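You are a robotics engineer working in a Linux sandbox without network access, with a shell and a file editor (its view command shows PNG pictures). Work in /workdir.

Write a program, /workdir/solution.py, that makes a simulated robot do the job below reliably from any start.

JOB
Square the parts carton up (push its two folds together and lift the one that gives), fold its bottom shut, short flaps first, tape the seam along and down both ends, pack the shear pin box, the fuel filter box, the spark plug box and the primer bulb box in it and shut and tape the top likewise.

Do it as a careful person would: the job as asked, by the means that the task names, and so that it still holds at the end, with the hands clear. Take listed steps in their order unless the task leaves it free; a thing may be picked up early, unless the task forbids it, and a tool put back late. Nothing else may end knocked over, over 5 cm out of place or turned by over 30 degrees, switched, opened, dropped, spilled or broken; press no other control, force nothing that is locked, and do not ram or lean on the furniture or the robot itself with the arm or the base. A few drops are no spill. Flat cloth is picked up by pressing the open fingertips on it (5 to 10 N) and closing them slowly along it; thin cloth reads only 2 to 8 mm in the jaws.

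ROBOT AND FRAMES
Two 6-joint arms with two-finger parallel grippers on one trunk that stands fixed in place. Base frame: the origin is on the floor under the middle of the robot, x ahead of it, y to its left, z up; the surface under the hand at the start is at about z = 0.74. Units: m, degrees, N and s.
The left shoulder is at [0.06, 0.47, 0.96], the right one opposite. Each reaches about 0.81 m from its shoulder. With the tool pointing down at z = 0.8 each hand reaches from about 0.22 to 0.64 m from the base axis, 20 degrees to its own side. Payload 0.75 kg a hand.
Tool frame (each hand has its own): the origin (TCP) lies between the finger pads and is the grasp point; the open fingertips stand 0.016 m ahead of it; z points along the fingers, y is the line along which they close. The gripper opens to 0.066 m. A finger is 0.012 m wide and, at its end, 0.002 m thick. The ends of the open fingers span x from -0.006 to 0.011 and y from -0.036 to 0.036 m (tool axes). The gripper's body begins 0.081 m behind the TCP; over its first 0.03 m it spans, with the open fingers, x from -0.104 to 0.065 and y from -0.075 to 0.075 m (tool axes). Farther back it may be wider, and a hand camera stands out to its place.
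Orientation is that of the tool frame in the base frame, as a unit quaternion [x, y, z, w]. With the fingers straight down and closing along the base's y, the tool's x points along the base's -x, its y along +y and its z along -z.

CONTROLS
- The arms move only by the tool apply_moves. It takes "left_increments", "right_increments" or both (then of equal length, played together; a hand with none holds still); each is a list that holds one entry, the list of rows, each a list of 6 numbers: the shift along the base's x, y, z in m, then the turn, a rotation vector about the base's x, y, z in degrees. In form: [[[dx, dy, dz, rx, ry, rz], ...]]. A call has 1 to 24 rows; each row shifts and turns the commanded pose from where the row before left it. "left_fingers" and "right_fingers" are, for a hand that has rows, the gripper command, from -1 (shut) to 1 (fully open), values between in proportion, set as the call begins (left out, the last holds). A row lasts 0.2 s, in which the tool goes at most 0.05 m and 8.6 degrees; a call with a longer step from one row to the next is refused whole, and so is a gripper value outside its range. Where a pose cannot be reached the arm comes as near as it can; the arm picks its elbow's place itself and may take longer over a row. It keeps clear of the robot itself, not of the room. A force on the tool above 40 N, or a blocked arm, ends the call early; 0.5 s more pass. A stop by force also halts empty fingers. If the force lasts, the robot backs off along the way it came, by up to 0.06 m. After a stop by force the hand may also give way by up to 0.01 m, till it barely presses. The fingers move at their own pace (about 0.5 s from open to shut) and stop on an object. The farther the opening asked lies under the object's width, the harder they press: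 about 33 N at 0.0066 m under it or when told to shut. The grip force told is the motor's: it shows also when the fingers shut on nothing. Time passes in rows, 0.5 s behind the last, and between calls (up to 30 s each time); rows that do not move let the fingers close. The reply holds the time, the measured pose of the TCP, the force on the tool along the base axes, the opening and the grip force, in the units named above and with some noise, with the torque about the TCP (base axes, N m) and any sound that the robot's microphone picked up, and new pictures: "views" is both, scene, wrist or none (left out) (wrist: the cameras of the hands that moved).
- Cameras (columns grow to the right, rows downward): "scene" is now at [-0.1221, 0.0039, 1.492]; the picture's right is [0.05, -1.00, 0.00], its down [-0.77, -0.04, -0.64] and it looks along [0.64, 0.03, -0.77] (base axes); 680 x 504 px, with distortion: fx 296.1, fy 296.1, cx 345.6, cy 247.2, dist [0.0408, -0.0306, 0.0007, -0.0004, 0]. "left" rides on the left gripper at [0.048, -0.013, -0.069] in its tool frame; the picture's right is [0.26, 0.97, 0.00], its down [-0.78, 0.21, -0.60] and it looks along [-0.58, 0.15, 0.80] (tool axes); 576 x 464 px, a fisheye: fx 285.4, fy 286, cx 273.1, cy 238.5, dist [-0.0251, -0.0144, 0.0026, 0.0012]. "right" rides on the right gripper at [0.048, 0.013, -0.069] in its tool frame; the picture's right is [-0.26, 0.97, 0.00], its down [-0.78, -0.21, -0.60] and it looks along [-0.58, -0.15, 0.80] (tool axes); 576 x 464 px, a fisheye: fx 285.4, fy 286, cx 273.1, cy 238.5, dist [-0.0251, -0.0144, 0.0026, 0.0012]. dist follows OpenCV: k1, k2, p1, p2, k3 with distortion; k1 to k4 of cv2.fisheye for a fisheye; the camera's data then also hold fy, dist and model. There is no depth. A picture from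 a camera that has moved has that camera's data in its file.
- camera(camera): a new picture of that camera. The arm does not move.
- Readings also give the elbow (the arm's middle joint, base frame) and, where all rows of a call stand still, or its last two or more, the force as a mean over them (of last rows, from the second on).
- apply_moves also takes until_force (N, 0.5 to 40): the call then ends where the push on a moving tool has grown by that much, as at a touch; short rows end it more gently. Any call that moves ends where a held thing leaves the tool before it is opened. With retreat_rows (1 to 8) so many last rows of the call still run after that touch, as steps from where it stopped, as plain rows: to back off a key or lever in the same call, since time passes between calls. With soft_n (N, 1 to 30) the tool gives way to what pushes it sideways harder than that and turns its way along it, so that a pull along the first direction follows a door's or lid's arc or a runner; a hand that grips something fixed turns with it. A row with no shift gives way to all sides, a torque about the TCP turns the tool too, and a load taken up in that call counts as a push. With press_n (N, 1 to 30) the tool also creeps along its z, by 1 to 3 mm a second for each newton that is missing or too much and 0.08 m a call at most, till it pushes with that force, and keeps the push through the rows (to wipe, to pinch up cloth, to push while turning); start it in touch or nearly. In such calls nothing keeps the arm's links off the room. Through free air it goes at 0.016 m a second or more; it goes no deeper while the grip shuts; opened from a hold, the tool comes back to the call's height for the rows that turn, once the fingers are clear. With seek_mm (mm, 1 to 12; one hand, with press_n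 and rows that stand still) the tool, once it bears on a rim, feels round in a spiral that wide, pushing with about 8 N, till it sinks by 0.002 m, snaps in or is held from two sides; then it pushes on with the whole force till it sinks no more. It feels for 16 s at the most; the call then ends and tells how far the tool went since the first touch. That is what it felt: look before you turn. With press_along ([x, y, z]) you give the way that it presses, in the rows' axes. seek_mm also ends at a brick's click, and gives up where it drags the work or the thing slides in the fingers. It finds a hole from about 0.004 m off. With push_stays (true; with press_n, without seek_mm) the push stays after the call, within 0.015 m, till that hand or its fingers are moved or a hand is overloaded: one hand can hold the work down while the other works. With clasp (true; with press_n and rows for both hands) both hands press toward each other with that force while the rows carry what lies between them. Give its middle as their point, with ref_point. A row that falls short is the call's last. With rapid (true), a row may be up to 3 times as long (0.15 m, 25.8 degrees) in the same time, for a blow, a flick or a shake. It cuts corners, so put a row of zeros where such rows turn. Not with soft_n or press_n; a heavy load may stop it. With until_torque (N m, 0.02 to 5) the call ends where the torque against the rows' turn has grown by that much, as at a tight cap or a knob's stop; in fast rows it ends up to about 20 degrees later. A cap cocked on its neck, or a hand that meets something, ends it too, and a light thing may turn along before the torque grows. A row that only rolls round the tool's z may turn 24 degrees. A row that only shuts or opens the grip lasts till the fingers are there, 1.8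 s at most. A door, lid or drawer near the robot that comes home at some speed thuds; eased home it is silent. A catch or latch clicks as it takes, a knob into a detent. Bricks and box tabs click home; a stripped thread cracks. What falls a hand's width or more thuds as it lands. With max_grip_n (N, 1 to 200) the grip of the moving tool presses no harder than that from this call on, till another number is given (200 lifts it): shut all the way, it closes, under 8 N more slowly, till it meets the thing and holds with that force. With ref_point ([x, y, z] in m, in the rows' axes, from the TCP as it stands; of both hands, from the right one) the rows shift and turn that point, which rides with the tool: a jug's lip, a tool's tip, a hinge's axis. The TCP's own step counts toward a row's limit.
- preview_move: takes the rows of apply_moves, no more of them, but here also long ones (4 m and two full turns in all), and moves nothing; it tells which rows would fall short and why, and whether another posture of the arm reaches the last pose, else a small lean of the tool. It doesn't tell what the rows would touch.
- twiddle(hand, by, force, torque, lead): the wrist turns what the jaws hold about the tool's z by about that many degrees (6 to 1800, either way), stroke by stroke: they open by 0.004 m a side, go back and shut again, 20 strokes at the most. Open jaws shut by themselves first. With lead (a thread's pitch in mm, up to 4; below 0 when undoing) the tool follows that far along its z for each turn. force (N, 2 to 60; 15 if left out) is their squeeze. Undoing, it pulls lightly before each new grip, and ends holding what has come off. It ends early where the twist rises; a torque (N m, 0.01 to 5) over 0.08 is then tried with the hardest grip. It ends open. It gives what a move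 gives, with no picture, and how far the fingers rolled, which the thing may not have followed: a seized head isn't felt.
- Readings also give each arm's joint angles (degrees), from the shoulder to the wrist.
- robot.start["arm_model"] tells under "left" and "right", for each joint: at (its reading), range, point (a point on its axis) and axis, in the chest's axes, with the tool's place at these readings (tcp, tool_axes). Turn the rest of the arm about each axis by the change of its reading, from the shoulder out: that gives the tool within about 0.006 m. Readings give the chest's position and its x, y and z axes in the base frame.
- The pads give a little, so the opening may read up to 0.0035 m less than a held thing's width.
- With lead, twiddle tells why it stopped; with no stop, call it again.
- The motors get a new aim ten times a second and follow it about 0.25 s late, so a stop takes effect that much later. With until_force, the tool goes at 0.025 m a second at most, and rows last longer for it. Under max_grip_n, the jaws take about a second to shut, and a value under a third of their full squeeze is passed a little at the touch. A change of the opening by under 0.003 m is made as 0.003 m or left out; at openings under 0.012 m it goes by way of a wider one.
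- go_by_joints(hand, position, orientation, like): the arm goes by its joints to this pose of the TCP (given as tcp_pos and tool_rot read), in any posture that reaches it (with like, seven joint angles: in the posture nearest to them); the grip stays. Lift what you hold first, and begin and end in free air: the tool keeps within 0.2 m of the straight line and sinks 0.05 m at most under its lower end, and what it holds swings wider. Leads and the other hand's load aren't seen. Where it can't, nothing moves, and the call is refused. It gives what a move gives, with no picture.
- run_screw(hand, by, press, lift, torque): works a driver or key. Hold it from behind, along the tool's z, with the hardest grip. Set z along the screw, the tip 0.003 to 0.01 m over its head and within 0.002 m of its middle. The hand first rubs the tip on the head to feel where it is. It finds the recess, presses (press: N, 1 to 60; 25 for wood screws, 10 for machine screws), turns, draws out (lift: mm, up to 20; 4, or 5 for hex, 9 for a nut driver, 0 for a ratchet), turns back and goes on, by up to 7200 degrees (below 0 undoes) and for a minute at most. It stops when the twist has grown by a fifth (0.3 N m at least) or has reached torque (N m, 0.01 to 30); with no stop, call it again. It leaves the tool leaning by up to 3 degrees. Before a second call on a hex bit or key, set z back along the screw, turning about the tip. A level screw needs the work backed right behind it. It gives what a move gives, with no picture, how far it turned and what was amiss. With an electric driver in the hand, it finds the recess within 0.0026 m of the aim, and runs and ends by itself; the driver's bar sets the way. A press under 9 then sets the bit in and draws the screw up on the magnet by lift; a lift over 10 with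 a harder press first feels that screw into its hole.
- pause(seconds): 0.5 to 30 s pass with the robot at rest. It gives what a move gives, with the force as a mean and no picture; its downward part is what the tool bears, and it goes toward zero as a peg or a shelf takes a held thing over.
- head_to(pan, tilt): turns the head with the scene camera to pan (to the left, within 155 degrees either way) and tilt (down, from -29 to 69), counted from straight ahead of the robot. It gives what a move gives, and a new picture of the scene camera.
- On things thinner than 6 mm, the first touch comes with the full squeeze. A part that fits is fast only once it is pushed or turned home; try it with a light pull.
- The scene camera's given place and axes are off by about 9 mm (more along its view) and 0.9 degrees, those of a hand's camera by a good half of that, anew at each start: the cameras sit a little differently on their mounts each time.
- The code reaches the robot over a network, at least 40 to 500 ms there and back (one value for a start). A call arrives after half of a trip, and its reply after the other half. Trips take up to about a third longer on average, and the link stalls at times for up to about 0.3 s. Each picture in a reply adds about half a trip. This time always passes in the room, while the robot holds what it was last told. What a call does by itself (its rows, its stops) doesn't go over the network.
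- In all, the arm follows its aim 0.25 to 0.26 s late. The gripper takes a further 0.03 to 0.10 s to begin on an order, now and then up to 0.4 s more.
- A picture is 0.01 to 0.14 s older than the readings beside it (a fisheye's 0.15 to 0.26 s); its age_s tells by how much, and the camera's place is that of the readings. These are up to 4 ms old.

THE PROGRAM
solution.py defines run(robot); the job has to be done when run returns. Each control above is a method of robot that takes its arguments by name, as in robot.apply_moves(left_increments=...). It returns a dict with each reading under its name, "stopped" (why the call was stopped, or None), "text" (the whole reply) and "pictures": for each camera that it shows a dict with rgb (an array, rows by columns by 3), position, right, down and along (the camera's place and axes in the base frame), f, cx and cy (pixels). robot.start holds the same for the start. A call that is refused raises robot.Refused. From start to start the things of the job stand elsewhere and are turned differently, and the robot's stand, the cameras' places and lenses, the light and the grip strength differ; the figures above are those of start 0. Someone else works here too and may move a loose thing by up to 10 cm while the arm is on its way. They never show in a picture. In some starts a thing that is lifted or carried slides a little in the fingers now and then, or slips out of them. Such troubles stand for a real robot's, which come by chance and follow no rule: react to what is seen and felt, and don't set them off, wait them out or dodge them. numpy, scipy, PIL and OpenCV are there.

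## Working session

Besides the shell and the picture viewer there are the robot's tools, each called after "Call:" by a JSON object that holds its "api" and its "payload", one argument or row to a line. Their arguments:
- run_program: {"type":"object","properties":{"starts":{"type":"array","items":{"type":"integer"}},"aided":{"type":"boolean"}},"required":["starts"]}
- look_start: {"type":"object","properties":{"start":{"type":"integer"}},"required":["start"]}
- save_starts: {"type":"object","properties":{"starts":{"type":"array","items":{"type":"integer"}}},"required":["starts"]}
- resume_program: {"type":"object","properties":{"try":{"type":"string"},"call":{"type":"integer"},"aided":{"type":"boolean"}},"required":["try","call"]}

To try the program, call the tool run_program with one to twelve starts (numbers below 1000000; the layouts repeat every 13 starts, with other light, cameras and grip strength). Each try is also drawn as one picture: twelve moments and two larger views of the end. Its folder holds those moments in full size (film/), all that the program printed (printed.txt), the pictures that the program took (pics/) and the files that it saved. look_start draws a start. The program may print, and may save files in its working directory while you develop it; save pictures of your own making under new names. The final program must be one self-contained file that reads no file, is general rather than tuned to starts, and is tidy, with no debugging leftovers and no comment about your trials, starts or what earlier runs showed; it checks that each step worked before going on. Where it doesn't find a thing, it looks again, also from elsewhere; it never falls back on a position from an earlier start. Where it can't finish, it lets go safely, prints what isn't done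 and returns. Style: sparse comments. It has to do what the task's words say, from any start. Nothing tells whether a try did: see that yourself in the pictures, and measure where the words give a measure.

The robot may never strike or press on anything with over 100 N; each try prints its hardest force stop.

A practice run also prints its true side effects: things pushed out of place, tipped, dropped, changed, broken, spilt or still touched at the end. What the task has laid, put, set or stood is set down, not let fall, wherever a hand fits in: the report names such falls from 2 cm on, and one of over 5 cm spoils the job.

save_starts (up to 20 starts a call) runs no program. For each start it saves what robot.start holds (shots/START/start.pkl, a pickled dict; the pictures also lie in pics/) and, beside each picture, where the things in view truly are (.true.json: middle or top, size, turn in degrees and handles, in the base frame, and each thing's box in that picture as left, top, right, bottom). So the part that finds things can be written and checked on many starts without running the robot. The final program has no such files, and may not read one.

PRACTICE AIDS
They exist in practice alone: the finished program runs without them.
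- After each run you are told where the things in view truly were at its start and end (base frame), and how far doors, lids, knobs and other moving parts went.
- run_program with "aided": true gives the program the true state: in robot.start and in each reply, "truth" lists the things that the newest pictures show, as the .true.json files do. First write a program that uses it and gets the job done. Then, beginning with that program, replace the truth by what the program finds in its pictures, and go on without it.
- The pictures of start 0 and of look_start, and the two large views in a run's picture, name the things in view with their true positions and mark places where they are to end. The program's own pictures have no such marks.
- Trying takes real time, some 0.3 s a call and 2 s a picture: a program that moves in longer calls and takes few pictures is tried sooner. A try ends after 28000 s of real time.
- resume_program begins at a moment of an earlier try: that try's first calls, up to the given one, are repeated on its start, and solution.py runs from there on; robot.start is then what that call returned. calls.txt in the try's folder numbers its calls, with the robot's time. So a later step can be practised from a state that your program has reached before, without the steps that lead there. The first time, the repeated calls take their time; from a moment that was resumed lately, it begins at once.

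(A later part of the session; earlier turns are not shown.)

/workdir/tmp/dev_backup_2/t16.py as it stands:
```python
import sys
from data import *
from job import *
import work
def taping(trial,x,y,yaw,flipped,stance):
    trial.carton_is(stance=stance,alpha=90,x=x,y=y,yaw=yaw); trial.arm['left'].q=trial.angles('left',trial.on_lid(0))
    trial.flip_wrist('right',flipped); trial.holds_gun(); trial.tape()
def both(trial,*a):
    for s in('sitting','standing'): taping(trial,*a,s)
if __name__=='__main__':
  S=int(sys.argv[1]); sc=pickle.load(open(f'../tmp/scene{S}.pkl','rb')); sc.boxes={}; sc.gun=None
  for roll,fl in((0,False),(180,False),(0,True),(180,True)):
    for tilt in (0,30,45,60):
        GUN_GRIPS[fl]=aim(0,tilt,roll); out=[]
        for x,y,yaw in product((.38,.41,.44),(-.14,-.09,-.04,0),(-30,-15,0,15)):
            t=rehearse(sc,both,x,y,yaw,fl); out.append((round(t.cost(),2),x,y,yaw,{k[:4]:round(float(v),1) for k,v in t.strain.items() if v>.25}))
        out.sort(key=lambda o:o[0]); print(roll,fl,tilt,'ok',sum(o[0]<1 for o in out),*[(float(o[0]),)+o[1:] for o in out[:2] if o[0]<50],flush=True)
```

```bash
cd /workdir && cat dev/plan.py
```

```text
from copy import copy
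from work import *

# ---------------------------------------------------------------- planning


class Rehearsal(Motions):
    """Goes through motions without the robot, noting where they pass and how they strain the arms."""

    def __init__(self, scene):
        self.scene, self.arm, self.held = copy(scene), {h: Arm(h) for h in HANDS}, {h: GUN[:0] for h in HANDS}
        self.scene.boxes = dict(scene.boxes)
        self.passed, self.strain, self.put_back = [], {}, {}
        for h in HANDS:
            self.arm[h].q = HOME

    def note(self, what, strain):
        self.strain[what] = max(self.strain.get(what, 0), strain)

    def cost(self):
        return sum(s * s for s in self.strain.values())

    def low(self, height):
        balls = np.concatenate(self.passed)
        return balls[balls[:, 2] - balls[:, 3] < self.scene.z + height]

    def passes(self, balls):
        self.passed.append(balls)
        self.note('leaflet', short_of(.025, gaps(self.scene.leaflet, balls).min()))
        for block in self.scene.loose():
            self.note('things', short_of(.006, gaps(block, balls).min()) / 2)
        self.note('platform', short_of(.02, gaps(PLATFORM, balls).min()))

    def carton_is(self, **changes):
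        super().carton_is(**changes)
        carton = self.scene.carton
        panels = carton.panels()
        points = np.concatenate([panels, (panels + np.roll(panels, 1, 1)) / 2]).reshape(-1, 3)
        self.passes(np.c_[points, np.zeros(len(points))])
        self.note('edge', short_of(.03, self.scene.inland(carton.c) - .065))

    def play(self, tracks, *_, **__):
        for h, track in tracks.items():
            arm, q = self.arm[h], np.array(track)[:, :6]
            bodies = np.array([self.body(h, stop) for stop in q])
            self.passes(bodies.reshape(-1, 4))
            self.note('table', short_of(.006, gaps(self.scene.table, bodies[:, -len(GRIPPER) - 4:]).min()))
            self.note('limits', short_of(8, min(map(margin, q))))
            self.note('stretch', short_of(24, q[:, 2].min() - BEND))
            self.note('wrist', max(np.abs(np.diff(q[:, 3], prepend=arm.q[3])).max() - 40, 0) / 20)
            if arm.load[0]:
                torque = max(weight_torques(h, s)[1] + arm.load[0] * norm((forward(h, s)[0] - shoulder(h))[:2]) for s in q)
                self.note('load', max(torque - 10.3, 0))
            arm.q = q[-1]

    def travel(self, poses, **_):
        for h, to in poses.items():
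            self.arm[h].q = self.angles(h, to)
        self.play({h: [self.arm[h].q] for h in poses})

    def anchor(self, hand, q):
        self.arm[hand].q = q

    def trace(self, paths, *_):
        return super().trace(paths, .05, 15)

    def pose(self, hand):
        return self.goal(hand)

    def width(self, hand):
        return 0

    def expect(self, *_):
        pass

    def settle(self, *_, **__):
        pass


def rehearse(scene, act, *args):
    trial = Rehearsal(scene)
    try:
        act(trial, *args)
    except Failed:
        trial.note('reach', 30)
    return trial


def best(scene, act, options, least=100):
    """Of (price, arguments) the arguments that are cheapest, counting the strain of acting on them."""
    chosen = None
    for price, args in sorted(options, key=lambda option: option[0]):
        if price >= least:
            break
        cost = price + rehearse(scene, act, *args).cost()
        if cost < least:
            least, chosen = cost, args
    return chosen


def places(x, y, yaw, *spans, price=0, more=()):
    """Places round a preferred one, priced by their distance from it."""
    shifts = np.array(list(product(*(range(-n, n + 1) for n in spans))))
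    return [(price + .012 * k @ k, (*vec(x, y, yaw) + k * (.015, .02, 8), *more)) for k in shifts]


def setting_up(trial, x, y, yaw, upright):
    trial.carton_is(stance='lying', alpha=0, x=x, y=y, yaw=yaw)
    trial.square()
    trial.stand(*upright[:2])


def folding(trial, x, y, yaw, seal):
    trial.carton_is(stance='standing', alpha=38, x=x, y=y, yaw=yaw)
    trial.shear(x, y, yaw)
    trial.fold_short()
    trial.turn_by_flap(*seal)


def sealing(trial, x, y, yaw):
    for stance in ('sitting', 'standing'):
        trial.carton_is(stance=stance, alpha=90, x=x, y=y, yaw=yaw)
        if stance == 'sitting':
            trial.clasp(x, y, yaw)
            trial.fold_short()
        trial.fold_long()
        trial.holds_gun()
        trial.tape()
        trial.holds_nothing('right')


def lifting(trial, gun):
    trial.scene.gun, trial.scene.handled = gun, None
    trial.take_gun()


def dragging(trial, gun, to, tilt):
    trial.scene.gun = gun
    trial.drag_gun(to, tilt)


def drags(gun, to):
    return [(tilt / 200, (gun, to, tilt)) for tilt in range(0, 66, 5)]


def shifting(trial, hand, name, box, R, to):
    trial.put_box(hand, name, trial.take_box(hand, name, box, R), to, .05)


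# where each box goes: along the seam, away from the hand that packs it, height of its bottom, and the tool's tilt
SLOTS = {'shear pin box': (-.026, .028, .008, 10), 'fuel filter box': (.022, -.024, .008, 0),
         'spark plug box': (.015, -.018, .044, 0), 'primer bulb box': (-.027, -.037, .008, 0)}


def slot(carton, hand, name, half):
    """The box as it lies in the carton, and the tool's orientation for setting it there."""
    along, away, bottom, tilt = SLOTS[name]
    a, m = carton.R[:, 0], -SIDE[hand] * carton.R[:, 1]
    box = Block(vec(carton.x, carton.y, carton.table + bottom + half[2]) + along * a + away * m, rot(Z, heading(m)), half)
    lean = -np.sign(along) * np.clip((abs(along) - .016) / .0014, 0, 9)
    return box, rot(carton.R[:, 1], lean) @ aim(heading(m), tilt)


def headroom(carton, box):
    return carton.top[2] + .014 - box.c[2] + box.half[2]


def over_slot(carton, box, p, R):
    """From the pose that sets a box in the carton, the pose clear of the flaps where the hand waits."""
    return p + (headroom(carton, box) + .07) * Z, rot(R[:, 1], -20) @ R


def packing(trial, x, y, yaw, packer):
    trial.carton_is(stance='sitting', alpha=90, x=x, y=y, yaw=yaw)
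    trial.splay()
    for name, hand in packer.items():
        box, R = slot(trial.scene.carton, hand, name, vec(*BOXES[name][1]) / 2)
        p = trial.grasp(box, R)[0]
        trial.travel({hand: over_slot(trial.scene.carton, box, p, R)})
        trial.follow({hand: [(p + headroom(trial.scene.carton, box) * Z, R), (p, R)]})


class Plan:
    """Where on the table each part of the job is done, and where the gun and the boxes wait meanwhile."""

    def __init__(self, scene):
        self.bare = copy(scene)
        self.bare.boxes, self.bare.gun = {}, None
        self.seal = self.choose(sealing, places(.41, -.12, -8, 3, 6, 3))
        self.fold = self.choose(folding, places(.39, 0, -90, 3, 6, 2, more=[self.seal]))[:3]
        self.flat = self.choose(setting_up, places(.435, -.03, -90, 4, 6, 4, more=[self.fold]))[:3]
        rows = ('shear pin box', 'primer bulb box'), ('fuel filter box', 'spark plug box')
        nearer = [HANDS[int(sum(scene.boxes[name].c[1] for name in row) < 0)] for row in rows]
        for hands in (nearer, ['left'] * 2, ['right'] * 2):
            self.packer = {name: hand for row, hand in zip(rows, hands) for name in row}
            self.pack = self.choose(packing, places(.385, 0, 0, 3, 6, 3, more=[self.packer]))[:3]
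            self.sweep(scene)
            trial = copy(scene)
            trial.boxes = {}
            for name in BOXES:
                spots = self.spots(trial, name, scene.boxes[name].c)
                if len(spots):
                    trial.boxes[name] = Block(spots[0], np.eye(3), scene.boxes[name].half)
            if len(trial.boxes) == len(BOXES):
                return
        raise Failed('there is no room to lay the boxes aside')

    def choose(self, act, options):
        chosen = best(self.bare, act, options)
        if not chosen:
            raise Failed(f'no place on the table does for the {act.__name__}')
        return chosen

    def sweep(self, scene):
        flat, gun, trial = scene.carton, scene.gun, Rehearsal(self.bare)
        for t in np.linspace(0, 1, 13):
            trial.carton_is(x=flat.x + t * (self.flat[0] - flat.x), y=flat.y + t * (self.flat[1] - flat.y),
                            yaw=flat.yaw + t * wrap(self.flat[2] - flat.yaw))
        setting_up(trial, *self.flat, self.fold)
        folding(trial, *self.fold, self.seal)
        trial.clasp(*self.pack, flip=True)
        trial.splay()
        trial.clasp(*self.seal)
        sealing(trial, *self.seal)
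        low, options = trial.low(.08), []
        for dx, dy, twist in product(np.arange(-.3, .1, .02), np.arange(-.2, .11, .02), (0, -15, -30, -45, -60)):
            self.bare.gun = rest = replace(gun, c=gun.c + vec(dx, dy, 0), R=rot(Z, twist) @ gun.R)
            if scene.inland(rest.c + np.array([ROLL, GRIP + .04 * X]) @ rest.R.T).min() > .025:
                crowded = short_of(.015, min(gaps(part, low).min() for part in self.bare.loose()))
                moved = 3 * np.hypot(dx, dy) + abs(twist) / 100
                options.append((moved + .2 * (moved > .01) + 2 * crowded ** 2, (rest,)))
        self.bare.gun = None
        self.rest = self.choose(lifting, options)[0]
        if not self.rest.near(gun, .01, 5):
            dragging(trial, *self.choose(dragging, drags(gun, self.rest)))
        lifting(trial, self.rest)
        self.swept, self.strain = trial.low(.046), trial.strain
        self.open_carton = Carton('sitting', scene.z, *self.pack, left=-50, right=-50)

    def spots(self, scene, name, near):
        """Where a box may wait, the near and roomy places first."""
        points = scene.level(.015)[::4, ::4].reshape(-1, 3)
        points = points[norm(points - shoulder(self.packer[name])) < .65]
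        room = self.parking(scene, name, points)
        return points[room > 0][np.argsort((norm(points - near) - 10 * np.minimum(room, .025))[room > 0])]

    def parking(self, scene, name, points):
        """How much room a box has at each point, to wait there till it is packed; under zero is too little."""
        away = norm((points - shoulder(self.packer[name]))[:, :2])
        room = [(norm(points[:, None, :2] - self.swept[:, :2]) - self.swept[:, 3]).min(1) - .055,
                scene.inland(points) - .04, points[:, 0] - .28, .575 - away, away - .24,
                self.open_carton.bounds().distance(points) - .11, scene.leaflet.distance(points) - .12]
        room += [block.distance(points) - .07 for block in scene.loose(name)]
        return np.min(room, 0)

    def shift(self, scene, name):
        """How to move a box to a place to wait, or with the other hand to where its packer reaches it."""
        box, packer = scene.boxes[name], self.packer[name]
        grips = [(tilt / 200 + abs(lean) / 25, b, rot(b.R[:, 0], lean) @ aim(b.yaw, tilt))
                 for b in (box, box.turned(180)) for tilt in range(0, 61, 15) for lean in (0, -15, 15)]
        points = scene.level(.015)[::6, ::6].reshape(-1, 3)
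        free = np.min([block.distance(points) for block in (scene.leaflet, scene.carton.bounds(), *scene.loose())], 0) > .05
        points = points[free & (scene.inland(points) > .04)]
        between = points[np.argsort(np.max([norm(points - shoulder(h)) for h in HANDS], 0))[:6]]
        for hand, spots in ((packer, self.spots(scene, name, box.c)[:20:4]), (HANDS[packer == 'left'], between)):
            costs = [price + rehearse(scene, Motions.take_box, hand, name, b, R).cost() for price, b, R in grips]
            ways = [(costs[i] + .05 * k + abs(twist) / 100,
                     (hand, name, *grips[i][1:], Block(vec(*p[:2], box.c[2]), rot(Z, heading(p - shoulder(hand)) + twist), box.half)))
                    for i in np.argsort(costs)[:5] for k, p in enumerate(spots) for twist in (0, -40, 40)]
            chosen = best(scene, shifting, ways, 3)
            if chosen:
                return chosen
        raise Failed(f'the {name} is out of reach')
```

```bash
cd /workdir && cat dev/job.py; cat dev/drive.py; cat dev/dry2.py; cat cfg.sh rep.sh
```

```text
from plan import *

# ---------------------------------------------------------------- the job


class Job(Motions):
    """The steps in their order, each looked at before and after, and tried again where it has not worked."""
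    plan = gun_place = last_seen = None

    def steps(self):
        return [('finding the things', self.get_ready),
                *((f'laying the {name} aside', self.park, name) for name in BOXES),
                ('laying the tape gun ready', lambda: self.bring_gun(self.plan.rest)),
                ('drawing the flat carton up', self.line_up),
                ('squaring the carton', self.open_up),
                ('standing the carton up', self.stand_up),
                ('making the carton stay square', self.true_up),
                ('folding the short bottom flaps', self.shut_short),
                ('turning the carton for taping', self.turn_round),
                ('shutting and taping the bottom', self.seal),
                ('turning the carton over', lambda: self.carry(self.plan.pack)),
                ('spreading the top flaps', self.spread),
                *((f'packing the {name}', self.pack, name) for name in BOXES),
                ('moving the carton for taping', lambda: self.carry(self.plan.seal)),
                ('folding the short top flaps', self.shut_short),
                ('shutting and taping the top', self.seal),
                ('putting the tape gun back', lambda: self.bring_gun(self.gun_place)),
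                ('taking the hands away', self.go_home, *HANDS)]

    def persist(self, act, done, tries=3, hands=HANDS):
        for _ in range(tries):
            trouble = 'it does not come out right'
            try:
                act()
            except Failed as failure:
                trouble = str(failure)
                self.withdraw(*hands)
            if done():
                return
            print('not yet:', trouble)
        raise Failed(trouble)

    def ensure(self, done, act, tries=3):
        if not done():
            self.persist(act, done, tries)

    def rise(self, h):
        """Straight up out of whatever the hand is in; then the controller's aim is taken up anew."""
        arm = self.arm[h]
        for _ in range(3):
            p, R = self.goal(h)
            up = p + np.clip(self.scene.z + .3 + .1 * (h == 'right' and self.scene.handled == 'tape gun') - p[2], .02, .2) * Z
            try:
                if margin(inverse(h, up, R, arm.q)) > 0:
                    self.move(h, up)
                else:
                    self.play(self.between({h: arm.q}, {h: arm.q - vec(0, 18, 0, 0, 0, 0)}))
                return self.anchor(h, arm.q)
            except Failed:
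                pass

    def withdraw(self, *hands):
        """After a mishap: get clear, and put back what is still held."""
        self.call('pause', seconds=1.5)
        for h in hands[::-1]:
            put_back = self.put_back.get(h)
            if put_back and self.width(h) > .012:
                try:
                    put_back()
                    continue
                except Failed:
                    pass
            self.holds_nothing(h)
            with suppress(Stopped):
                self.let_go(h, to=opening(self.width(h) + .03))
            self.rise(h)
        self.scene.handled = None

    def pick_box(self, hand, name, box, R):
        inhand = self.take_box(hand, name, box, R)

        def put_back():
            self.rise(hand)
            self.lay_box(hand, name, inhand, self.scene.boxes[name])

        self.put_back[hand] = put_back
        return inhand

    def lay_box(self, hand, name, inhand, to):
        p, R = self.holding(inhand, to)
        self.travel({hand: (p + HOVER * Z, R)}, hold=0)
        self.put_box(hand, name, self.see_held(hand, name, inhand), to, .05)

    def search(self, find, what, near, views=None, hands=HANDS):
        """Look for a thing where it is expected, then from other sides, then all over the table."""
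        def look_at(target, dip=50):
            views = self.watch(target, hands, dip)
            return find(views) if views else None

        found = views and find(views) or look_at(near) or look_at(near, 70)
        for x, y in product((.38, .58), (-.35, 0, .35)):
            if not found:
                glimpse = look_at(vec(x, y, self.scene.z))
                found = glimpse and look_at(glimpse.c)
        self.expect(found, f'the {what} is not found')
        return found

    def see_box(self, name, views=None):
        was = self.scene.boxes.get(name)
        near = was.c if was else vec(.45, 0, self.scene.z)
        self.scene.boxes[name] = self.search(lambda views: self.scene.find_box(name, views), name, near, views, self.facing(near))
        return self.scene.boxes[name]

    def see_held(self, hand, name, inhand):
        view, = self.look(hand)
        p, R = view.tool
        seen = self.scene.find_held(name, view, Block(p + R @ inhand.c, R @ inhand.R, inhand.half))
        if not seen:
            return inhand
        return Block(inhand.c + ((seen.c - p) @ R - inhand.c) * (1, 0, .5), R.T @ seen.R, inhand.half)

    def facing(self, point):
        return [h for h in HANDS if SIDE[h] * point[1] > -.15]

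    def see_gun(self, views=None):
        near = self.scene.gun or self.plan and self.plan.rest
        self.scene.gun = self.search(self.scene.find_gun, 'tape gun', near.c if near else vec(.45, -.35, self.scene.z),
                                     views, ['right'])
        return self.scene.gun

    def gun_is_there(self):
        gun = self.scene.gun
        seen = self.scene.fit_gun(self.scene.sights(self.look('right'), gun.c + gun.R @ GRIP, .2, 'gun'), (*gun.c[:2], gun.yaw))
        return seen and seen.near(gun, .008, 4)

    def see_carton(self, *free, hands=HANDS):
        """The carton as it should be now, or else as it was when last seen."""
        def find(views):
            carton, share = self.scene.fit_carton(views, self.scene.carton, *free)
            for guess in (carton, self.last_seen):
                if share < .93:
                    carton, share = max((carton, share), self.scene.fit_carton(views, guess, *free), key=lambda f: f[1])
            self.views = views
            return carton if share > .88 else None

        self.scene.carton = self.last_seen = self.search(find, 'carton', self.scene.carton.c, None, hands)
        return self.scene.carton

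    def carton_at(self, place, *free, within=.015, angle=6):
        carton = self.see_carton(*free)
        return norm(carton.c[:2] - place[:2]) < within and abs(wrap(carton.yaw - place[2])) < angle

    def is_taped(self):
        carton = self.see_carton('left', 'right')
        if min(carton.left, carton.right) < 70:
            return False
        self.carton_is(left=90, right=90)
        a, lid = carton.R[:, 0], carton.top + .004 * Z
        for out in (a, -a):
            self.views += self.face(lid + LONG * out - .03 * Z, out)
        ends = [self.scene.tape_on(self.views, lid + LONG * out - .014 * Z, -Z, out, .02).mean() for out in (a, -a)]
        return min(ends) > .7 and self.scene.tape_on(self.views, lid - .09 * a, a, Z, .18).mean() > .9

    def get_ready(self):
        views = survey(self)
        self.take_stock(views, *calibrate(views))

    def take_stock(self, views, calibration, points):
        for h, (offset, mount) in zip(HANDS, calibration):
            arm = self.arm[h]
            arm.offset, arm.mount, arm.q = offset, mount, arm.q + offset
        scene = self.scene = Scene(views, points)
        scene.carton = self.search(scene.find_flat, 'flat carton', vec(.4, 0, scene.z), views)
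        scene.z, self.last_seen = scene.carton.table, scene.carton
        self.gun_place = self.see_gun(views)
        for name in BOXES:
            self.see_box(name, views)
        self.plan = Plan(scene)

    def box_below(self, hand, name):
        was, seen = self.scene.boxes[name], self.scene.find_box(name, self.look(hand))
        self.expect(seen, f'the {name} has been moved')
        self.scene.boxes[name] = seen.turned(180 * (seen.R[:, 0] @ was.R[:, 0] < 0))
        return self.scene.boxes[name]

    def packing_grip(self, name, carton):
        hand, box = self.plan.packer[name], self.scene.boxes[name]
        to, R = slot(carton, hand, name, box.half)
        return best(self.scene, Motions.take_box, [(0, (hand, name, b, b.R @ to.R.T @ R)) for b in (box, box.turned(180))], .5)

    def park(self, name):
        """Lay a box where it is out of the way and can be taken as it is to lie in the carton."""
        def parked():
            box = self.see_box(name)
            return self.plan.parking(self.scene, name, box.c[None])[0] > -.006 and self.packing_grip(name, self.plan.open_carton)

        def shift():
            hand, _, box, R, to = self.plan.shift(self.scene, name)
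            self.lay_box(hand, name, self.pick_box(hand, name, box, R), to)

        self.ensure(parked, shift, 5)

    def bring_gun(self, to):
        def drag():
            chosen = best(self.scene, dragging, drags(self.scene.gun, to))
            self.expect(chosen, 'the tape gun is out of reach')
            self.drag_gun(*chosen[1:])

        self.ensure(lambda: self.see_gun().near(to, .018, 8), drag)

    def line_up(self):
        x, y, yaw = self.plan.flat

        def stroke():
            flat = self.scene.carton
            twist = np.clip(wrap(yaw - flat.yaw), -60, 60)
            ways = [(0, (HANDS, x, y, flat.yaw + twist)), (1, (HANDS, x, y, flat.yaw))]
            ways += [(2, ([h], (x + flat.x) / 2, (y + flat.y) / 2, flat.yaw)) for h in HANDS]
            chosen = best(self.scene, Motions.slide, ways)
            self.expect(chosen, 'the flat carton is out of reach')
            self.slide(*chosen)

        self.ensure(lambda: self.carton_at(self.plan.flat), stroke, 8)

    def open_up(self):
        def square():
            if self.scene.carton.alpha < 10:
                self.line_up()
            self.square()

        self.persist(square, lambda: self.see_carton('alpha').alpha > 35)

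    def stand_up(self):
        self.persist(lambda: self.stand(*self.plan.fold[:2]), lambda: self.see_carton('alpha').stance == 'standing')

    def true_up(self):
        self.persist(lambda: self.shear(*self.plan.fold), lambda: self.see_carton('alpha').alpha > 82)
        self.carton_is(alpha=90)

    def shut_short(self):
        self.persist(self.fold_short, lambda: self.see_carton('short', 'left', 'right').short > 50)

    def turn_round(self):
        self.persist(lambda: self.turn_by_flap(*self.plan.seal), lambda: self.carton_at(self.plan.seal, 'left', 'right'))

    def seal(self):
        def lay_down():
            self.rise('right')
            self.lay_gun(self.plan.rest)

        def take_gun():
            self.see_gun()
            self.take_gun()
            self.put_back['right'] = lay_down

        def shut_and_tape():
            self.fold_long()
            self.see_carton(hands=['right'])
            self.persist(take_gun, lambda: len(self.held['right']), hands=['right'])
            self.tape()
            self.lay_gun(self.plan.rest)
            self.leave_lid()

        self.persist(shut_and_tape, self.is_taped)

    def carry(self, place):
        self.persist(lambda: self.clasp(*place, flip=self.scene.carton.stance == 'standing'),
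                     lambda: self.carton_at(place, 'left', 'right') and self.scene.carton.stance == 'sitting')

    def spread(self):
        self.persist(self.splay, lambda: max(self.see_carton('left', 'right').left, self.scene.carton.right) < -25)

    def pack(self, name):
        hand = self.plan.packer[name]

        def put_in():
            carton = self.scene.carton
            self.see_box(name)
            if not self.packing_grip(name, carton):
                self.park(name)
            inhand = self.pick_box(*self.packing_grip(name, carton))
            to = slot(carton, hand, name, inhand.half)[0]
            self.shift(hand, .04 * Z, hold=0)
            self.travel({hand: over_slot(carton, to, *self.holding(inhand, to))})
            self.put_box(hand, name, self.see_held(hand, name, inhand), to, headroom(carton, to))

        def is_in():
            to, R = slot(self.scene.carton, hand, name, self.scene.boxes[name].half)
            self.travel({hand: over_slot(self.scene.carton, to, *self.grasp(to, R))}, fingers={hand: 1})
            views = self.look(hand)
            self.see_carton('left', 'right')
            return self.scene.is_packed(name, views, to)

        self.persist(put_in, is_in)
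        del self.scene.boxes[name]
"""dev driver: CFG file decides where to resume; checkpoints after each step"""
import glob,traceback,sys
from dbg import *
import job,plan,work,see,unfold
from job import *
STRICT.clear()
def f3(c): return f"{c.stance[:3]} ({c.x*1e3:.0f},{c.y*1e3:.0f},{c.yaw:.1f}) a{c.alpha:.0f} s{c.short:.0f} l{c.left:.0f} r{c.right:.0f}"
job.print=lambda *a: log('   >',*a)
_fc=Scene.fit_carton
BOT=[None]; VERB=[0]
def fit_carton(self,views,guess,*free):
    c,s=_fc(self,views,guess,*free); b=BOT[0]; T=b.api.truth
    g=lambda *ns:'/'.join(f"{T[n]['now']:.0f}" if n in T else '?' for n in ns); e='top' if c.stance=='sitting' else 'bottom'
    log(f'   [{b.api.n}] fit {f3(c)} d({(c.x-guess.x)*1e3:.0f},{(c.y-guess.y)*1e3:.0f},{c.yaw-guess.yaw:.1f}) q{s:.2f} | a{g("left wall")} s{g(f"left {e} flap",f"right {e} flap")} l{g(f"front {e} flap",f"back {e} flap")}') if VERB[0] or 'short' in free or s<.92 or np.hypot(c.x-guess.x,c.y-guess.y)>.008 or abs(c.yaw-guess.yaw)>3 else 0
    pickle.dump((views,guess,free,c,dict(T)),open(f'fit{b.api.n:04d}.pkl','wb'))
    return c,s
Scene.fit_carton=fit_carton
_it=Job.is_taped
def tabs(scene,views,c):
    a=c.R[:,0]; lid=c.top+.004*Z
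    s=lambda f:''.join('#' if k else '.' for k in f)
    return ' '.join([s(scene.tape_on(views,lid+LONG*o-.002*Z,-Z,o,.07)[::2]) for o in (a,-a)]+[f'{scene.tape_on(views,lid-.09*a,a,Z,.18).mean():.2f}'])
def is_taped(self):
    from PIL import Image
    r=_it(self); c=self.scene.carton; pickle.dump((self.views,c,self.scene),open(f'walls{self.api.n}.pkl','wb'))
    log(f'   [{self.api.n}] taped',r,tabs(self.scene,self.views,c),''.join(w[0] for l in self.heard for w in l[7:].split(', ')))
    Image.fromarray(unfold.unfold(self.views,c)).save(f'walls{self.api.n}.png'); return r
Job.is_taped=is_taped
_sh=Job.see_held
def see_held(self,h,name,inhand):
    look=self.look; got=[]
    self.look=lambda *a: got.extend(look(*a)) or got
    try:
        r=_sh(self,h,name,inhand); d=(r.c-inhand.c)*1e3; w=turn_of(r.R@inhand.R.T)[1]
        if r is inhand or norm(d)>3.5 or abs(w)>4: log(f'   [{self.api.n}] held',name[:5],'unseen' if r is inhand else (d.round(),round(w)))
        return r
    finally: del self.look; pickle.dump((got,name,inhand,self.scene),open(f'held{self.api.n}.pkl','wb'))
Job.see_held=see_held
_ip=Scene.is_packed
def is_packed(self,name,views,box):
    from PIL import Image
    b=BOT[0]; r=_ip(self,name,views,box); pickle.dump((name,views,box,self),open(f'in{b.api.n}.pkl','wb')); Image.fromarray(views[0].rgb).save(f'in{b.api.n}.png')
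    t=b.api.truth.get(name); c=b.api.truth.get('inside')
    if t and c:
        d=(np.array(t['centre'])-np.array(c['top']))@self.carton.R-(box.c-self.carton.c)@self.carton.R
        log(f'   [{b.api.n}] in',name[:5],r,(d[:2]*1e3).round(),round((t['centre'][2]-.74-box.half[2])*1e3),round(wrap(t['yaw']-box.yaw,180)),t.get('tilt',''))
    return r
Scene.is_packed=is_packed
def run(robot):
    cfg=json.load(open('/workdir/dev/cfg.json')); b=BOT[0]=Job(Spy(robot)); first=0
    S=int(os.getcwd().split('start')[-1].split('_')[0])
    try: go(b,cfg,S)
    except Exception as e:
        log('FAILED',WHAT[0],'|',e,'|',' < '.join(f'{t.name}:{t.lineno}' for t in traceback.extract_tb(e.__traceback__)[::-1][:6])); shot(b,'fail'); brief(b,'at')
WHAT=['']
def go(b,cfg,S):
    first=0
    if cfg.get('pre'): exec(cfg['pre'])
    if cfg.get('cal'):
        d='/workdir/runs/009_start0' if S==0 else f'/workdir/runs/052_start{S}'
        b.arm,b.api.n,b.api.truth,_=pickle.load(open(d+'/ck_cal.pkl','rb'))
        from data import load
        v,T,cal,pts=load(S)
        for h in HANDS: b.arm[h].q=b.arm[h].q-b.arm[h].offset
        b.take_stock(v,cal,pts); first=1; save(b,1)
    elif cfg.get('run'):
        first=cfg['step']; st,b.api.n,b.api.truth=pickle.load(open(f"/workdir/runs/{cfg['run']}_start{S}/ck{first:02d}.pkl",'rb'))
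        b.__dict__.update(st)
        if cfg.get('replan'): exec(cfg['replan'])
    for i,(what,act,*args) in enumerate(b.steps()):
        if i<first: continue
        if i>=cfg.get('stop',99): break
        WHAT[0]=what; act(*args)
        save(b,i+1,what)
        if cfg.get('snap',1) and i>0 and (i>=6 or cfg.get('snap')==2): shot(b,f'{i:02d}')
def shot(b,tag):
    from PIL import Image
    Image.fromarray(b.api.camera(camera='scene')['pictures']['scene']['rgb']).save(f's{b.api.n:04d}_{tag}_scene.png')
def save(b,i,what=''):
    b.call('pause',seconds=.5)
    pickle.dump(({k:v for k,v in b.__dict__.items() if k not in('api','reply','views','put_back')},b.api.n,b.api.truth),open(f'ck{i:02d}.pkl','wb'))
    open('ck.txt','a').write(f"{i}:{b.api.n} "); log(f"ck{i} {b.api.n}") if i in (1,5,7,10,13,15,19,22,24) or VERB[0] else 0
    if i==1:
        P=b.plan; f=lambda p:f'({p[0]:.3f},{p[1]:.3f},{p[2]:.0f})'
        log('   flat',f(P.flat),'fold',f(P.fold),'seal',f(P.seal),'pack',f(P.pack),''.join(h[0] for h in P.packer.values()),'rest',((P.rest.c-b.gun_place.c)[:2]*100).round().astype(int),round(P.rest.yaw),{k:round(float(v),1) for k,v in P.strain.items() if v>.3})
def once(b):
    p=Job.persist; Job.persist=lambda s,a,d,tries=3,hands=HANDS:p(s,a,d,1 if hands is HANDS else tries,hands)
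def trace_tape(b,cams=('left','right')):
    """log every play while the gun is held"""
    import inspect
    from PIL import Image
    play=Robot.play
    def p(self,tracks,*a,**k):
        n0=len(self.heard); play(self,tracks,*a,**k)
        if self is b and any(f.function.startswith('tape') for f in inspect.stack()[1:6]):
            c=b.scene.carton; grip=GUN_GRIP; top=c.top+.002*Z
            o=[]
            for P,R in (b.pose('right'),b.goal('right')):
                r=(P+R@((ROLLER-GRIP)@grip)-top)@c.R; u=(R@grip.T)[:,0]@c.R
                o.append(f"s{r[0]*1e3:.0f} m{r[1]*1e3:.0f} z{r[2]*1e3:.0f} p{np.degrees(np.arctan2(u[2],-u[0])):.0f}")
            l=(b.spot('left',TIP)-top)@c.R
            if 'right' in tracks or VERB[0]: log(f"   [{b.api.n}] {o[0]} | {o[1]} F{np.round(b.reply['right_force']@c.R).astype(int)} w{b.width('right')*1e3:.1f} {' '.join(x[7:] for x in self.heard[n0:])}")
            if cams and 'right' in tracks and abs(int(o[0].split()[0][1:]))<135 and int(o[0].split()[2][1:])<-25:
                vs=b.look(*cams); pickle.dump((vs,c),open(f'tp{b.api.n:04d}.pkl','wb'))
                for v in vs: Image.fromarray(v.rgb).save(f'tp{b.api.n:04d}_{v.hand}.png')
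    Job.play=p
def film(b,name,first=0):
    """a scene picture and the carton's true pose after every play within a motion"""
    import inspect
    play=Robot.play; n=[0]
    def p(self,tracks,*a,**k):
        play(self,tracks,*a,**k)
        if self is b and any(f.function==name for f in inspect.stack(0)[1:6]):
            n[0]+=1
            if n[0]>first:
                shot(b,name); T=b.api.fresh; w=next((T[k] for k in T if k.endswith('wall')),{}); i=T.get('inside',{})
                log(f"   [{b.api.n}]",i.get('top'),i.get('yaw'),np.round(w.get('axis',0),2),*[f"{k[0]}{k.split()[1][0]}{T[k]['now']:.0f}" for k in T if k.endswith('flap') and abs(T[k]['now'])>3],*[f"{h[0]} e{((b.pose(h)[0]-b.goal(h)[0])*1e3).round().astype(int)} w{b.width(h)*1e3:.1f}" for h in tracks])
    Job.play=p
"""offline pass through the job with perfect perception"""
import sys,traceback
from data import *
import job
from job import *
job.print=lambda *a: builtins.print('   >',*a)
NOISE=0; rng=np.random.default_rng(0)
class Dry(Job):
    def __init__(s,scene):
        s.scene=scene; s.arm={h:Arm(h) for h in HANDS}; s.held={h:GUN[:0] for h in HANDS}; s.heard=[]; s.put_back={}; s.worst=(0,''); s.n=0
        for h in HANDS: s.arm[h].q=HOME
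    def play(s,tracks,*a,**k):
        import inspect
        if inspect.stack()[1].function=='travel':
            c=s.crowding(tracks)
            if c>s.worst[0]: s.worst=(round(c,1),inspect.stack()[2].function)
        for h,t in tracks.items(): s.arm[h].q=np.array(t[-1][:6]); assert margin(s.arm[h].q)>0,(h,s.arm[h].q)
        s.n+=1
    def anchor(s,h,q): s.arm[h].q=q
    def pose(s,h): return s.goal(h)
    def joints(s,h): return s.arm[h].q
    def width(s,h): return 0.03
    def settle(s,*a,**k): pass
    def expect(s,ok,why):
        if not ok and not any(w in why for w in('missed','jams','not take')): raise Failed(why)
    def look(s,*h): return h
    def box_below(s,h,name): return s.scene.boxes[name]
    def gun_is_there(s): return True
    def see_box(s,name,views=None):
        if views is None: assert s.watch(s.scene.boxes[name].c,s.facing(s.scene.boxes[name].c))
        return s.scene.boxes[name]
    def see_gun(s,views=None): assert s.watch(s.scene.gun.c,['right']); return s.scene.gun
    def see_carton(s,*free,hands=HANDS):
        assert len(s.watch(s.scene.carton.c,hands))==len(hands); c=s.scene.carton; k=NOISE*(len(hands)==2)
        s.scene.carton=replace(c,x=c.x+k*.005*rng.normal(),y=c.y+k*.005*rng.normal(),yaw=c.yaw+k*2.5*rng.normal(),alpha=c.alpha+k*3*rng.normal()*('alpha' in free))
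        return s.scene.carton
    def see_held(s,h,name,inhand): return inhand
    def call(s,*a,**k): pass
    def withdraw(s,*h): raise
    def is_taped(s): return True
    def put_box(s,h,name,inhand,box,above):
        if above<.09: builtins.print('     ',h,name,'to',box.c[:2].round(2),round(box.yaw))
        super().put_box(h,name,inhand,box,above)
    def slide(s,*a): builtins.print('      slide',a[0],np.round(a[1:],2)); super().slide(*a)
    def drag_gun(s,to,tilt): builtins.print('      drag',tilt); super().drag_gun(to,tilt)
Scene.is_packed=lambda *a:True
from copy import deepcopy
from collections import Counter
for S in map(int,sys.argv[1:]):
  sc0=pickle.load(open(f'../tmp/scene{S}.pkl','rb')); t=time.time(); builtins.print('layout',S); f=f'../tmp/plan{S}.pkl'; fails=Counter(); pr=builtins.print
  for it in range(1+int(os.environ.get('MC',0))):
    sc=deepcopy(sc0); b=Dry(sc); NOISE=it>0; what='plan'
    if it: builtins.print=lambda *a:0
    try:
        if os.path.exists(f) and (it or not os.environ.get('NEW')): b.plan=pickle.load(open(f,'rb'))
        else:
            b.plan=P=Plan(sc); pickle.dump(b.plan,open(f,'wb')); g=lambda p:f'({p[0]:.3f},{p[1]:.3f},{p[2]:.0f})'
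            builtins.print('   flat',g(P.flat),'fold',g(P.fold),'seal',g(P.seal),'pack',g(P.pack),''.join(h[0] for h in P.packer.values()),'rest',((P.rest.c-sc.gun.c)[:2]*100).round().astype(int),round(P.rest.yaw),{k:round(float(v),1) for k,v in P.strain.items() if v>.3})
        b.gun_place=sc.gun; steps=b.steps()[1:]
        if it: sc.boxes=dict(parked); steps=steps[4:]
        for what,act,*args in steps:
            if 'gun ready' in what: parked=dict(sc.boxes)
            b.worst=(0,''); act(*args)
            if b.worst[0]>4.5: fails['crowd '+what+' '+b.worst[1]]+=1
    except Exception as e:
        fails['FAILED '+what+' | '+str(e).split('[')[0]+' | '+' < '.join(f'{t.name}:{t.lineno}' for t in traceback.extract_tb(e.__traceback__)[::-1][:5])]+=1
        if not it: break
  builtins.print=pr
  for k,v in fails.items(): pr('  ',v,k)
  pr(f'   {time.time()-t:.0f}s')
#!/bin/bash
# cfg.sh cal [stop] | cfg.sh RUN STEP [stop] | cfg.sh new [snap]
if [ "$1" = cal ]; then echo "{\"cal\":1,\"stop\":${2:-99}}"; elif [ "$1" = new ]; then echo "{\"snap\":${2:-1}}"; else echo "{\"run\":\"$1\",\"step\":$2,\"stop\":${3:-99}}"; fi > /workdir/dev/cfg.json
#!/bin/bash
# logs of the newest run (all its starts)
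cd /workdir; N=$(ls runs | tail -1 | cut -c1-3); for d in $(ls -d runs/${1:-$N}_* | sort -V); do echo "== $d"; cut -c1-${2:-170} $d/out.txt; done
```

```bash
cd /workdir/dev && cat ed.py && cat dbg.py && cat t16.py && cat t15.py && cat data.py
```

```text
def sub(f,a,b,n=1):
    s=open(f).read(); assert s.count(a)>=1,(f,a); open(f,'w').write(s.replace(a,b) if n==0 else s.replace(a,b,n))
def cut(f,a,b,new):
    s=open(f).read(); i=s.index(a); j=s.index(b,i+1) if b else len(s); open(f,'w').write(s[:i]+new+s[j:])
import builtins,pickle,json,os,time
from core import *
import core
np.set_printoptions(precision=4, suppress=True, linewidth=170)
def log(*a):
    with open('out.txt','a') as f: builtins.print(*a,file=f)
STRICT=[1]
class Spy:
    def __init__(s,robot):
        s.robot=robot; s.start=robot.start; s.n=0; s.truth={}; s.fresh={}; s.note(robot.start)
    def note(s,r):
        if r.get('truth'):
            s.fresh={t['name'].replace('parts carton','').strip() or 'carton':t for t in r['truth']}; s.truth.update(s.fresh)
    def __getattr__(s,name):
        def f(**k):
            r=getattr(s.robot,name)(**k); s.n+=1; s.note(r)
            ex=[l for l in r['text'].split('\n') if not l.startswith(('t:','left_','right_','chest','head','left joints','right joints','pictures','stops so far'))]
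            ex=[l for l in ex if not l.startswith('heard: rip') or 'snap' in l]
            if name!='camera' and (r['stopped'] or ex): log(f'  !! call {s.n}',(' | '.join(ex) or r['stopped']).replace('out of reach, approached as far as the arm can','OOR').replace('(the readings are from after the stop); the commanded pose is now the measured one','')[:150])
            if r['stopped'] and STRICT and 'until_force' not in k: raise SystemExit('stopped')
            return r
        return f
def show(b,tag='',hands=HANDS):
    o=f"[{b.api.n}] {tag} t={b.reply['t']}"
    for h in hands:
        p,R=b.pose(h); c,Rc=b.goal(h)
        o+=f"\n   {h[0]} p={p.round(3)} e={((p-c)*1e3).round(1)} er={turn_of(R@Rc.T).round(1)} F={np.round(b.reply[h+'_force']).astype(int)} w={b.width(h)} q={b.joints(h).round().astype(int)}"
    log(o)
def snap(b,tag='',cams=('scene',)):
    from PIL import Image
    T={}
    for c in cams:
        r=b.api.camera(camera=c); T.update(b.api.fresh)
        Image.fromarray(r['pictures'][c]['rgb']).save(f's{b.api.n:04d}_{tag}_{c}.png')
    short=lambda n:''.join(w[0] for w in n.split())
    log(f'   [{b.api.n}] {tag}',' '.join(f"{short(n)}={t['now']:.0f}" for n,t in sorted(T.items()) if 'now' in t and round(t['now'])!=0),*[f"| {n} {t.get('centre',t.get('top'))} y{t.get('yaw')} t{t.get('tilt','')}" for n,t in T.items() if n in SHOWN])
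    return T
def checkpoint(b,name,state=None):
    b.call('pause',seconds=.5)
    pickle.dump((b.arm,b.api.n,b.api.truth,state),open(f'ck_{name}.pkl','wb')); log(f'CHECKPOINT {name} call {b.api.n}')
def restore(robot,run,name):
    import glob
    b=Robot(Spy(robot)); b.arm,b.api.n,b.api.truth,state=pickle.load(open(glob.glob(f'/workdir/runs/{run}*/ck_{name}.pkl')[0],'rb'))
    return b,state
def jgo(b,h,p,R,**k):
    q=inverse(h,p,R); assert margin(q)>0,(h,p,q); b.swing({h:q},**k)
def brief(b,tag,hands=HANDS):
    log(f"[{b.api.n}] {tag} "+' | '.join(f"{h[0]} {(b.pose(h)[0]*1e3).round().astype(int)} e{((b.pose(h)[0]-b.goal(h)[0])*1e3).round().astype(int)} F{np.round(b.reply[h+'_force']).astype(int)} w{b.width(h)*1e3:.0f}" for h in hands))
SHOWN=['inside']
def gunpose(T,r,hd,phi):
    d=rot(Z,hd)[:,0]; u=cosd(phi)*d+sind(phi)*Z; w=np.cross(Z,d); G=np.column_stack([u,np.cross(w,u),w])
    return r+G@T[0],G@T[1]
OFF=vec(.0055,-.005,.0045); TABLE=.7445
def ctruth(b,tag='c',cams=('scene',)):
    """centre, long axis a, tube axis n (toward bottom), alpha; from the newest truth"""
    T=snap(b,tag,cams); g=lambda n,k='centre': np.array(T[n][k])
    n=np.array(next(T[w+' wall']['axis'] for w in('left','back','right') if w+' wall' in T)); n=unit(n)
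    al=next((T[w+' wall']['now'] if w!='back' else 180-T[w+' wall']['now']) for w in('left','back','right') if w+' wall' in T)
    P={}
    for w,off in(('left',.044),('right',.044),('back',.048),('front',.048)):
        for e,s in(('bottom',1),('top',-1)):
            if f'{w} {e} flap' in T: P[w]=g(f'{w} {e} flap','pivot')-s*off*n
        if w+' wall' in T: P[w]=g(w+' wall')
    if 'left' in P and 'right' in P: c=(P['left']+P['right'])/2; a=unit(P['right']-P['left'])
    else:
        c=(P['front']+P['back'])/2; a=unit(P['right']-c) if 'right' in P else unit(c-P['left'])
    log('      carton',(c*1e3).round().astype(int),'a',a.round(2),'n',n.round(2),'al',al)
    return c+OFF,a,n,al
import sys
from data import *
from job import *
sc=pickle.load(open(f'../tmp/scene0.pkl','rb')); sc.boxes={}; sc.gun=None; sc.table=replace(sc.table,c=sc.table.c-.3*X); sc.leaflet=replace(sc.leaflet,c=sc.leaflet.c+X)
def mk(f,stances=('sitting','standing')):
    def g(t,x,y,yaw):
        for s in stances: t.carton_is(stance=s,alpha=90,x=x,y=y,yaw=yaw); f(t,x,y,yaw)
    return g
def tp(t,*a): t.arm['left'].q=t.angles('left',t.on_lid(0)); t.holds_gun(); t.tape()
def tb(t,*a): t.carton_is(x=.39,y=0,yaw=-90); t.turn_by_flap(*a)
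def fl(t,*a): t.clasp(.39,0.,0.,flip=True)
ACT=dict(tape=mk(tp),long=mk(lambda t,*a:t.fold_long()),short=mk(lambda t,*a:t.fold_short(),['sitting']),clasp=mk(lambda t,*a:(t.carton_is(x=.39,y=0,yaw=0),t.clasp(*a)),['sitting']),turn=mk(tb,['standing']),flip=mk(fl,['standing']))
def grid(names,yaws=(-30,-24,-18,-12,-6),xs=(.40,.42,.44),ys=(-.15,-.12,-.09,-.06,-.03,0,.03)):
  for yaw in yaws:
    for x in xs:
        o=[]
        for n in names:
            for y in ys:
                t=rehearse(sc,ACT[n],x,y,yaw); k=max(t.strain,key=t.strain.get); c=t.cost(); o.append('. ' if c<.1 else k[:2] if c<1 else '##' if c>50 else k[:2].upper())
            o.append('|')
        print(f'{yaw:4}',x,*o,flush=True)
if __name__=='__main__': print(sys.argv[1:]); grid(sys.argv[1:])
import sys,inspect
from data import *
from job import *
S=int(sys.argv[1]); sc=pickle.load(open(f'../tmp/scene{S}.pkl','rb')); P=pickle.load(open(f'../tmp/plan{S}.pkl','rb'))
W={}
note=Rehearsal.note
def n(s,what,v):
    note(s,what,v)
    if v>.3:
        f=[x for x in inspect.stack(0) if x.filename.endswith('work.py') and x.function not in('travel','move','both','shift','roll','let_go','pinch','carton_is')]
        k=(what,f[0].function+':'+str(f[0].lineno) if f else 'carton'); W[k]=max(W.get(k,0),round(float(v),1))
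Rehearsal.note=n
P.bare.gun=None; P.choose=lambda act,o:(P.rest,) if act is lifting else (sc.gun,P.rest,0)
P.sweep(sc); print(W)
from dbg import *
def load(S):
    v,T,cal,pts=pickle.load(open('/workdir/tmp/cal0.pkl' if S==0 else f'/workdir/runs/052_start{S}/survey.pkl','rb'))
    for x in v: x.place(*cal[HANDS.index(x.hand)])
    return v,T,cal,pts
```

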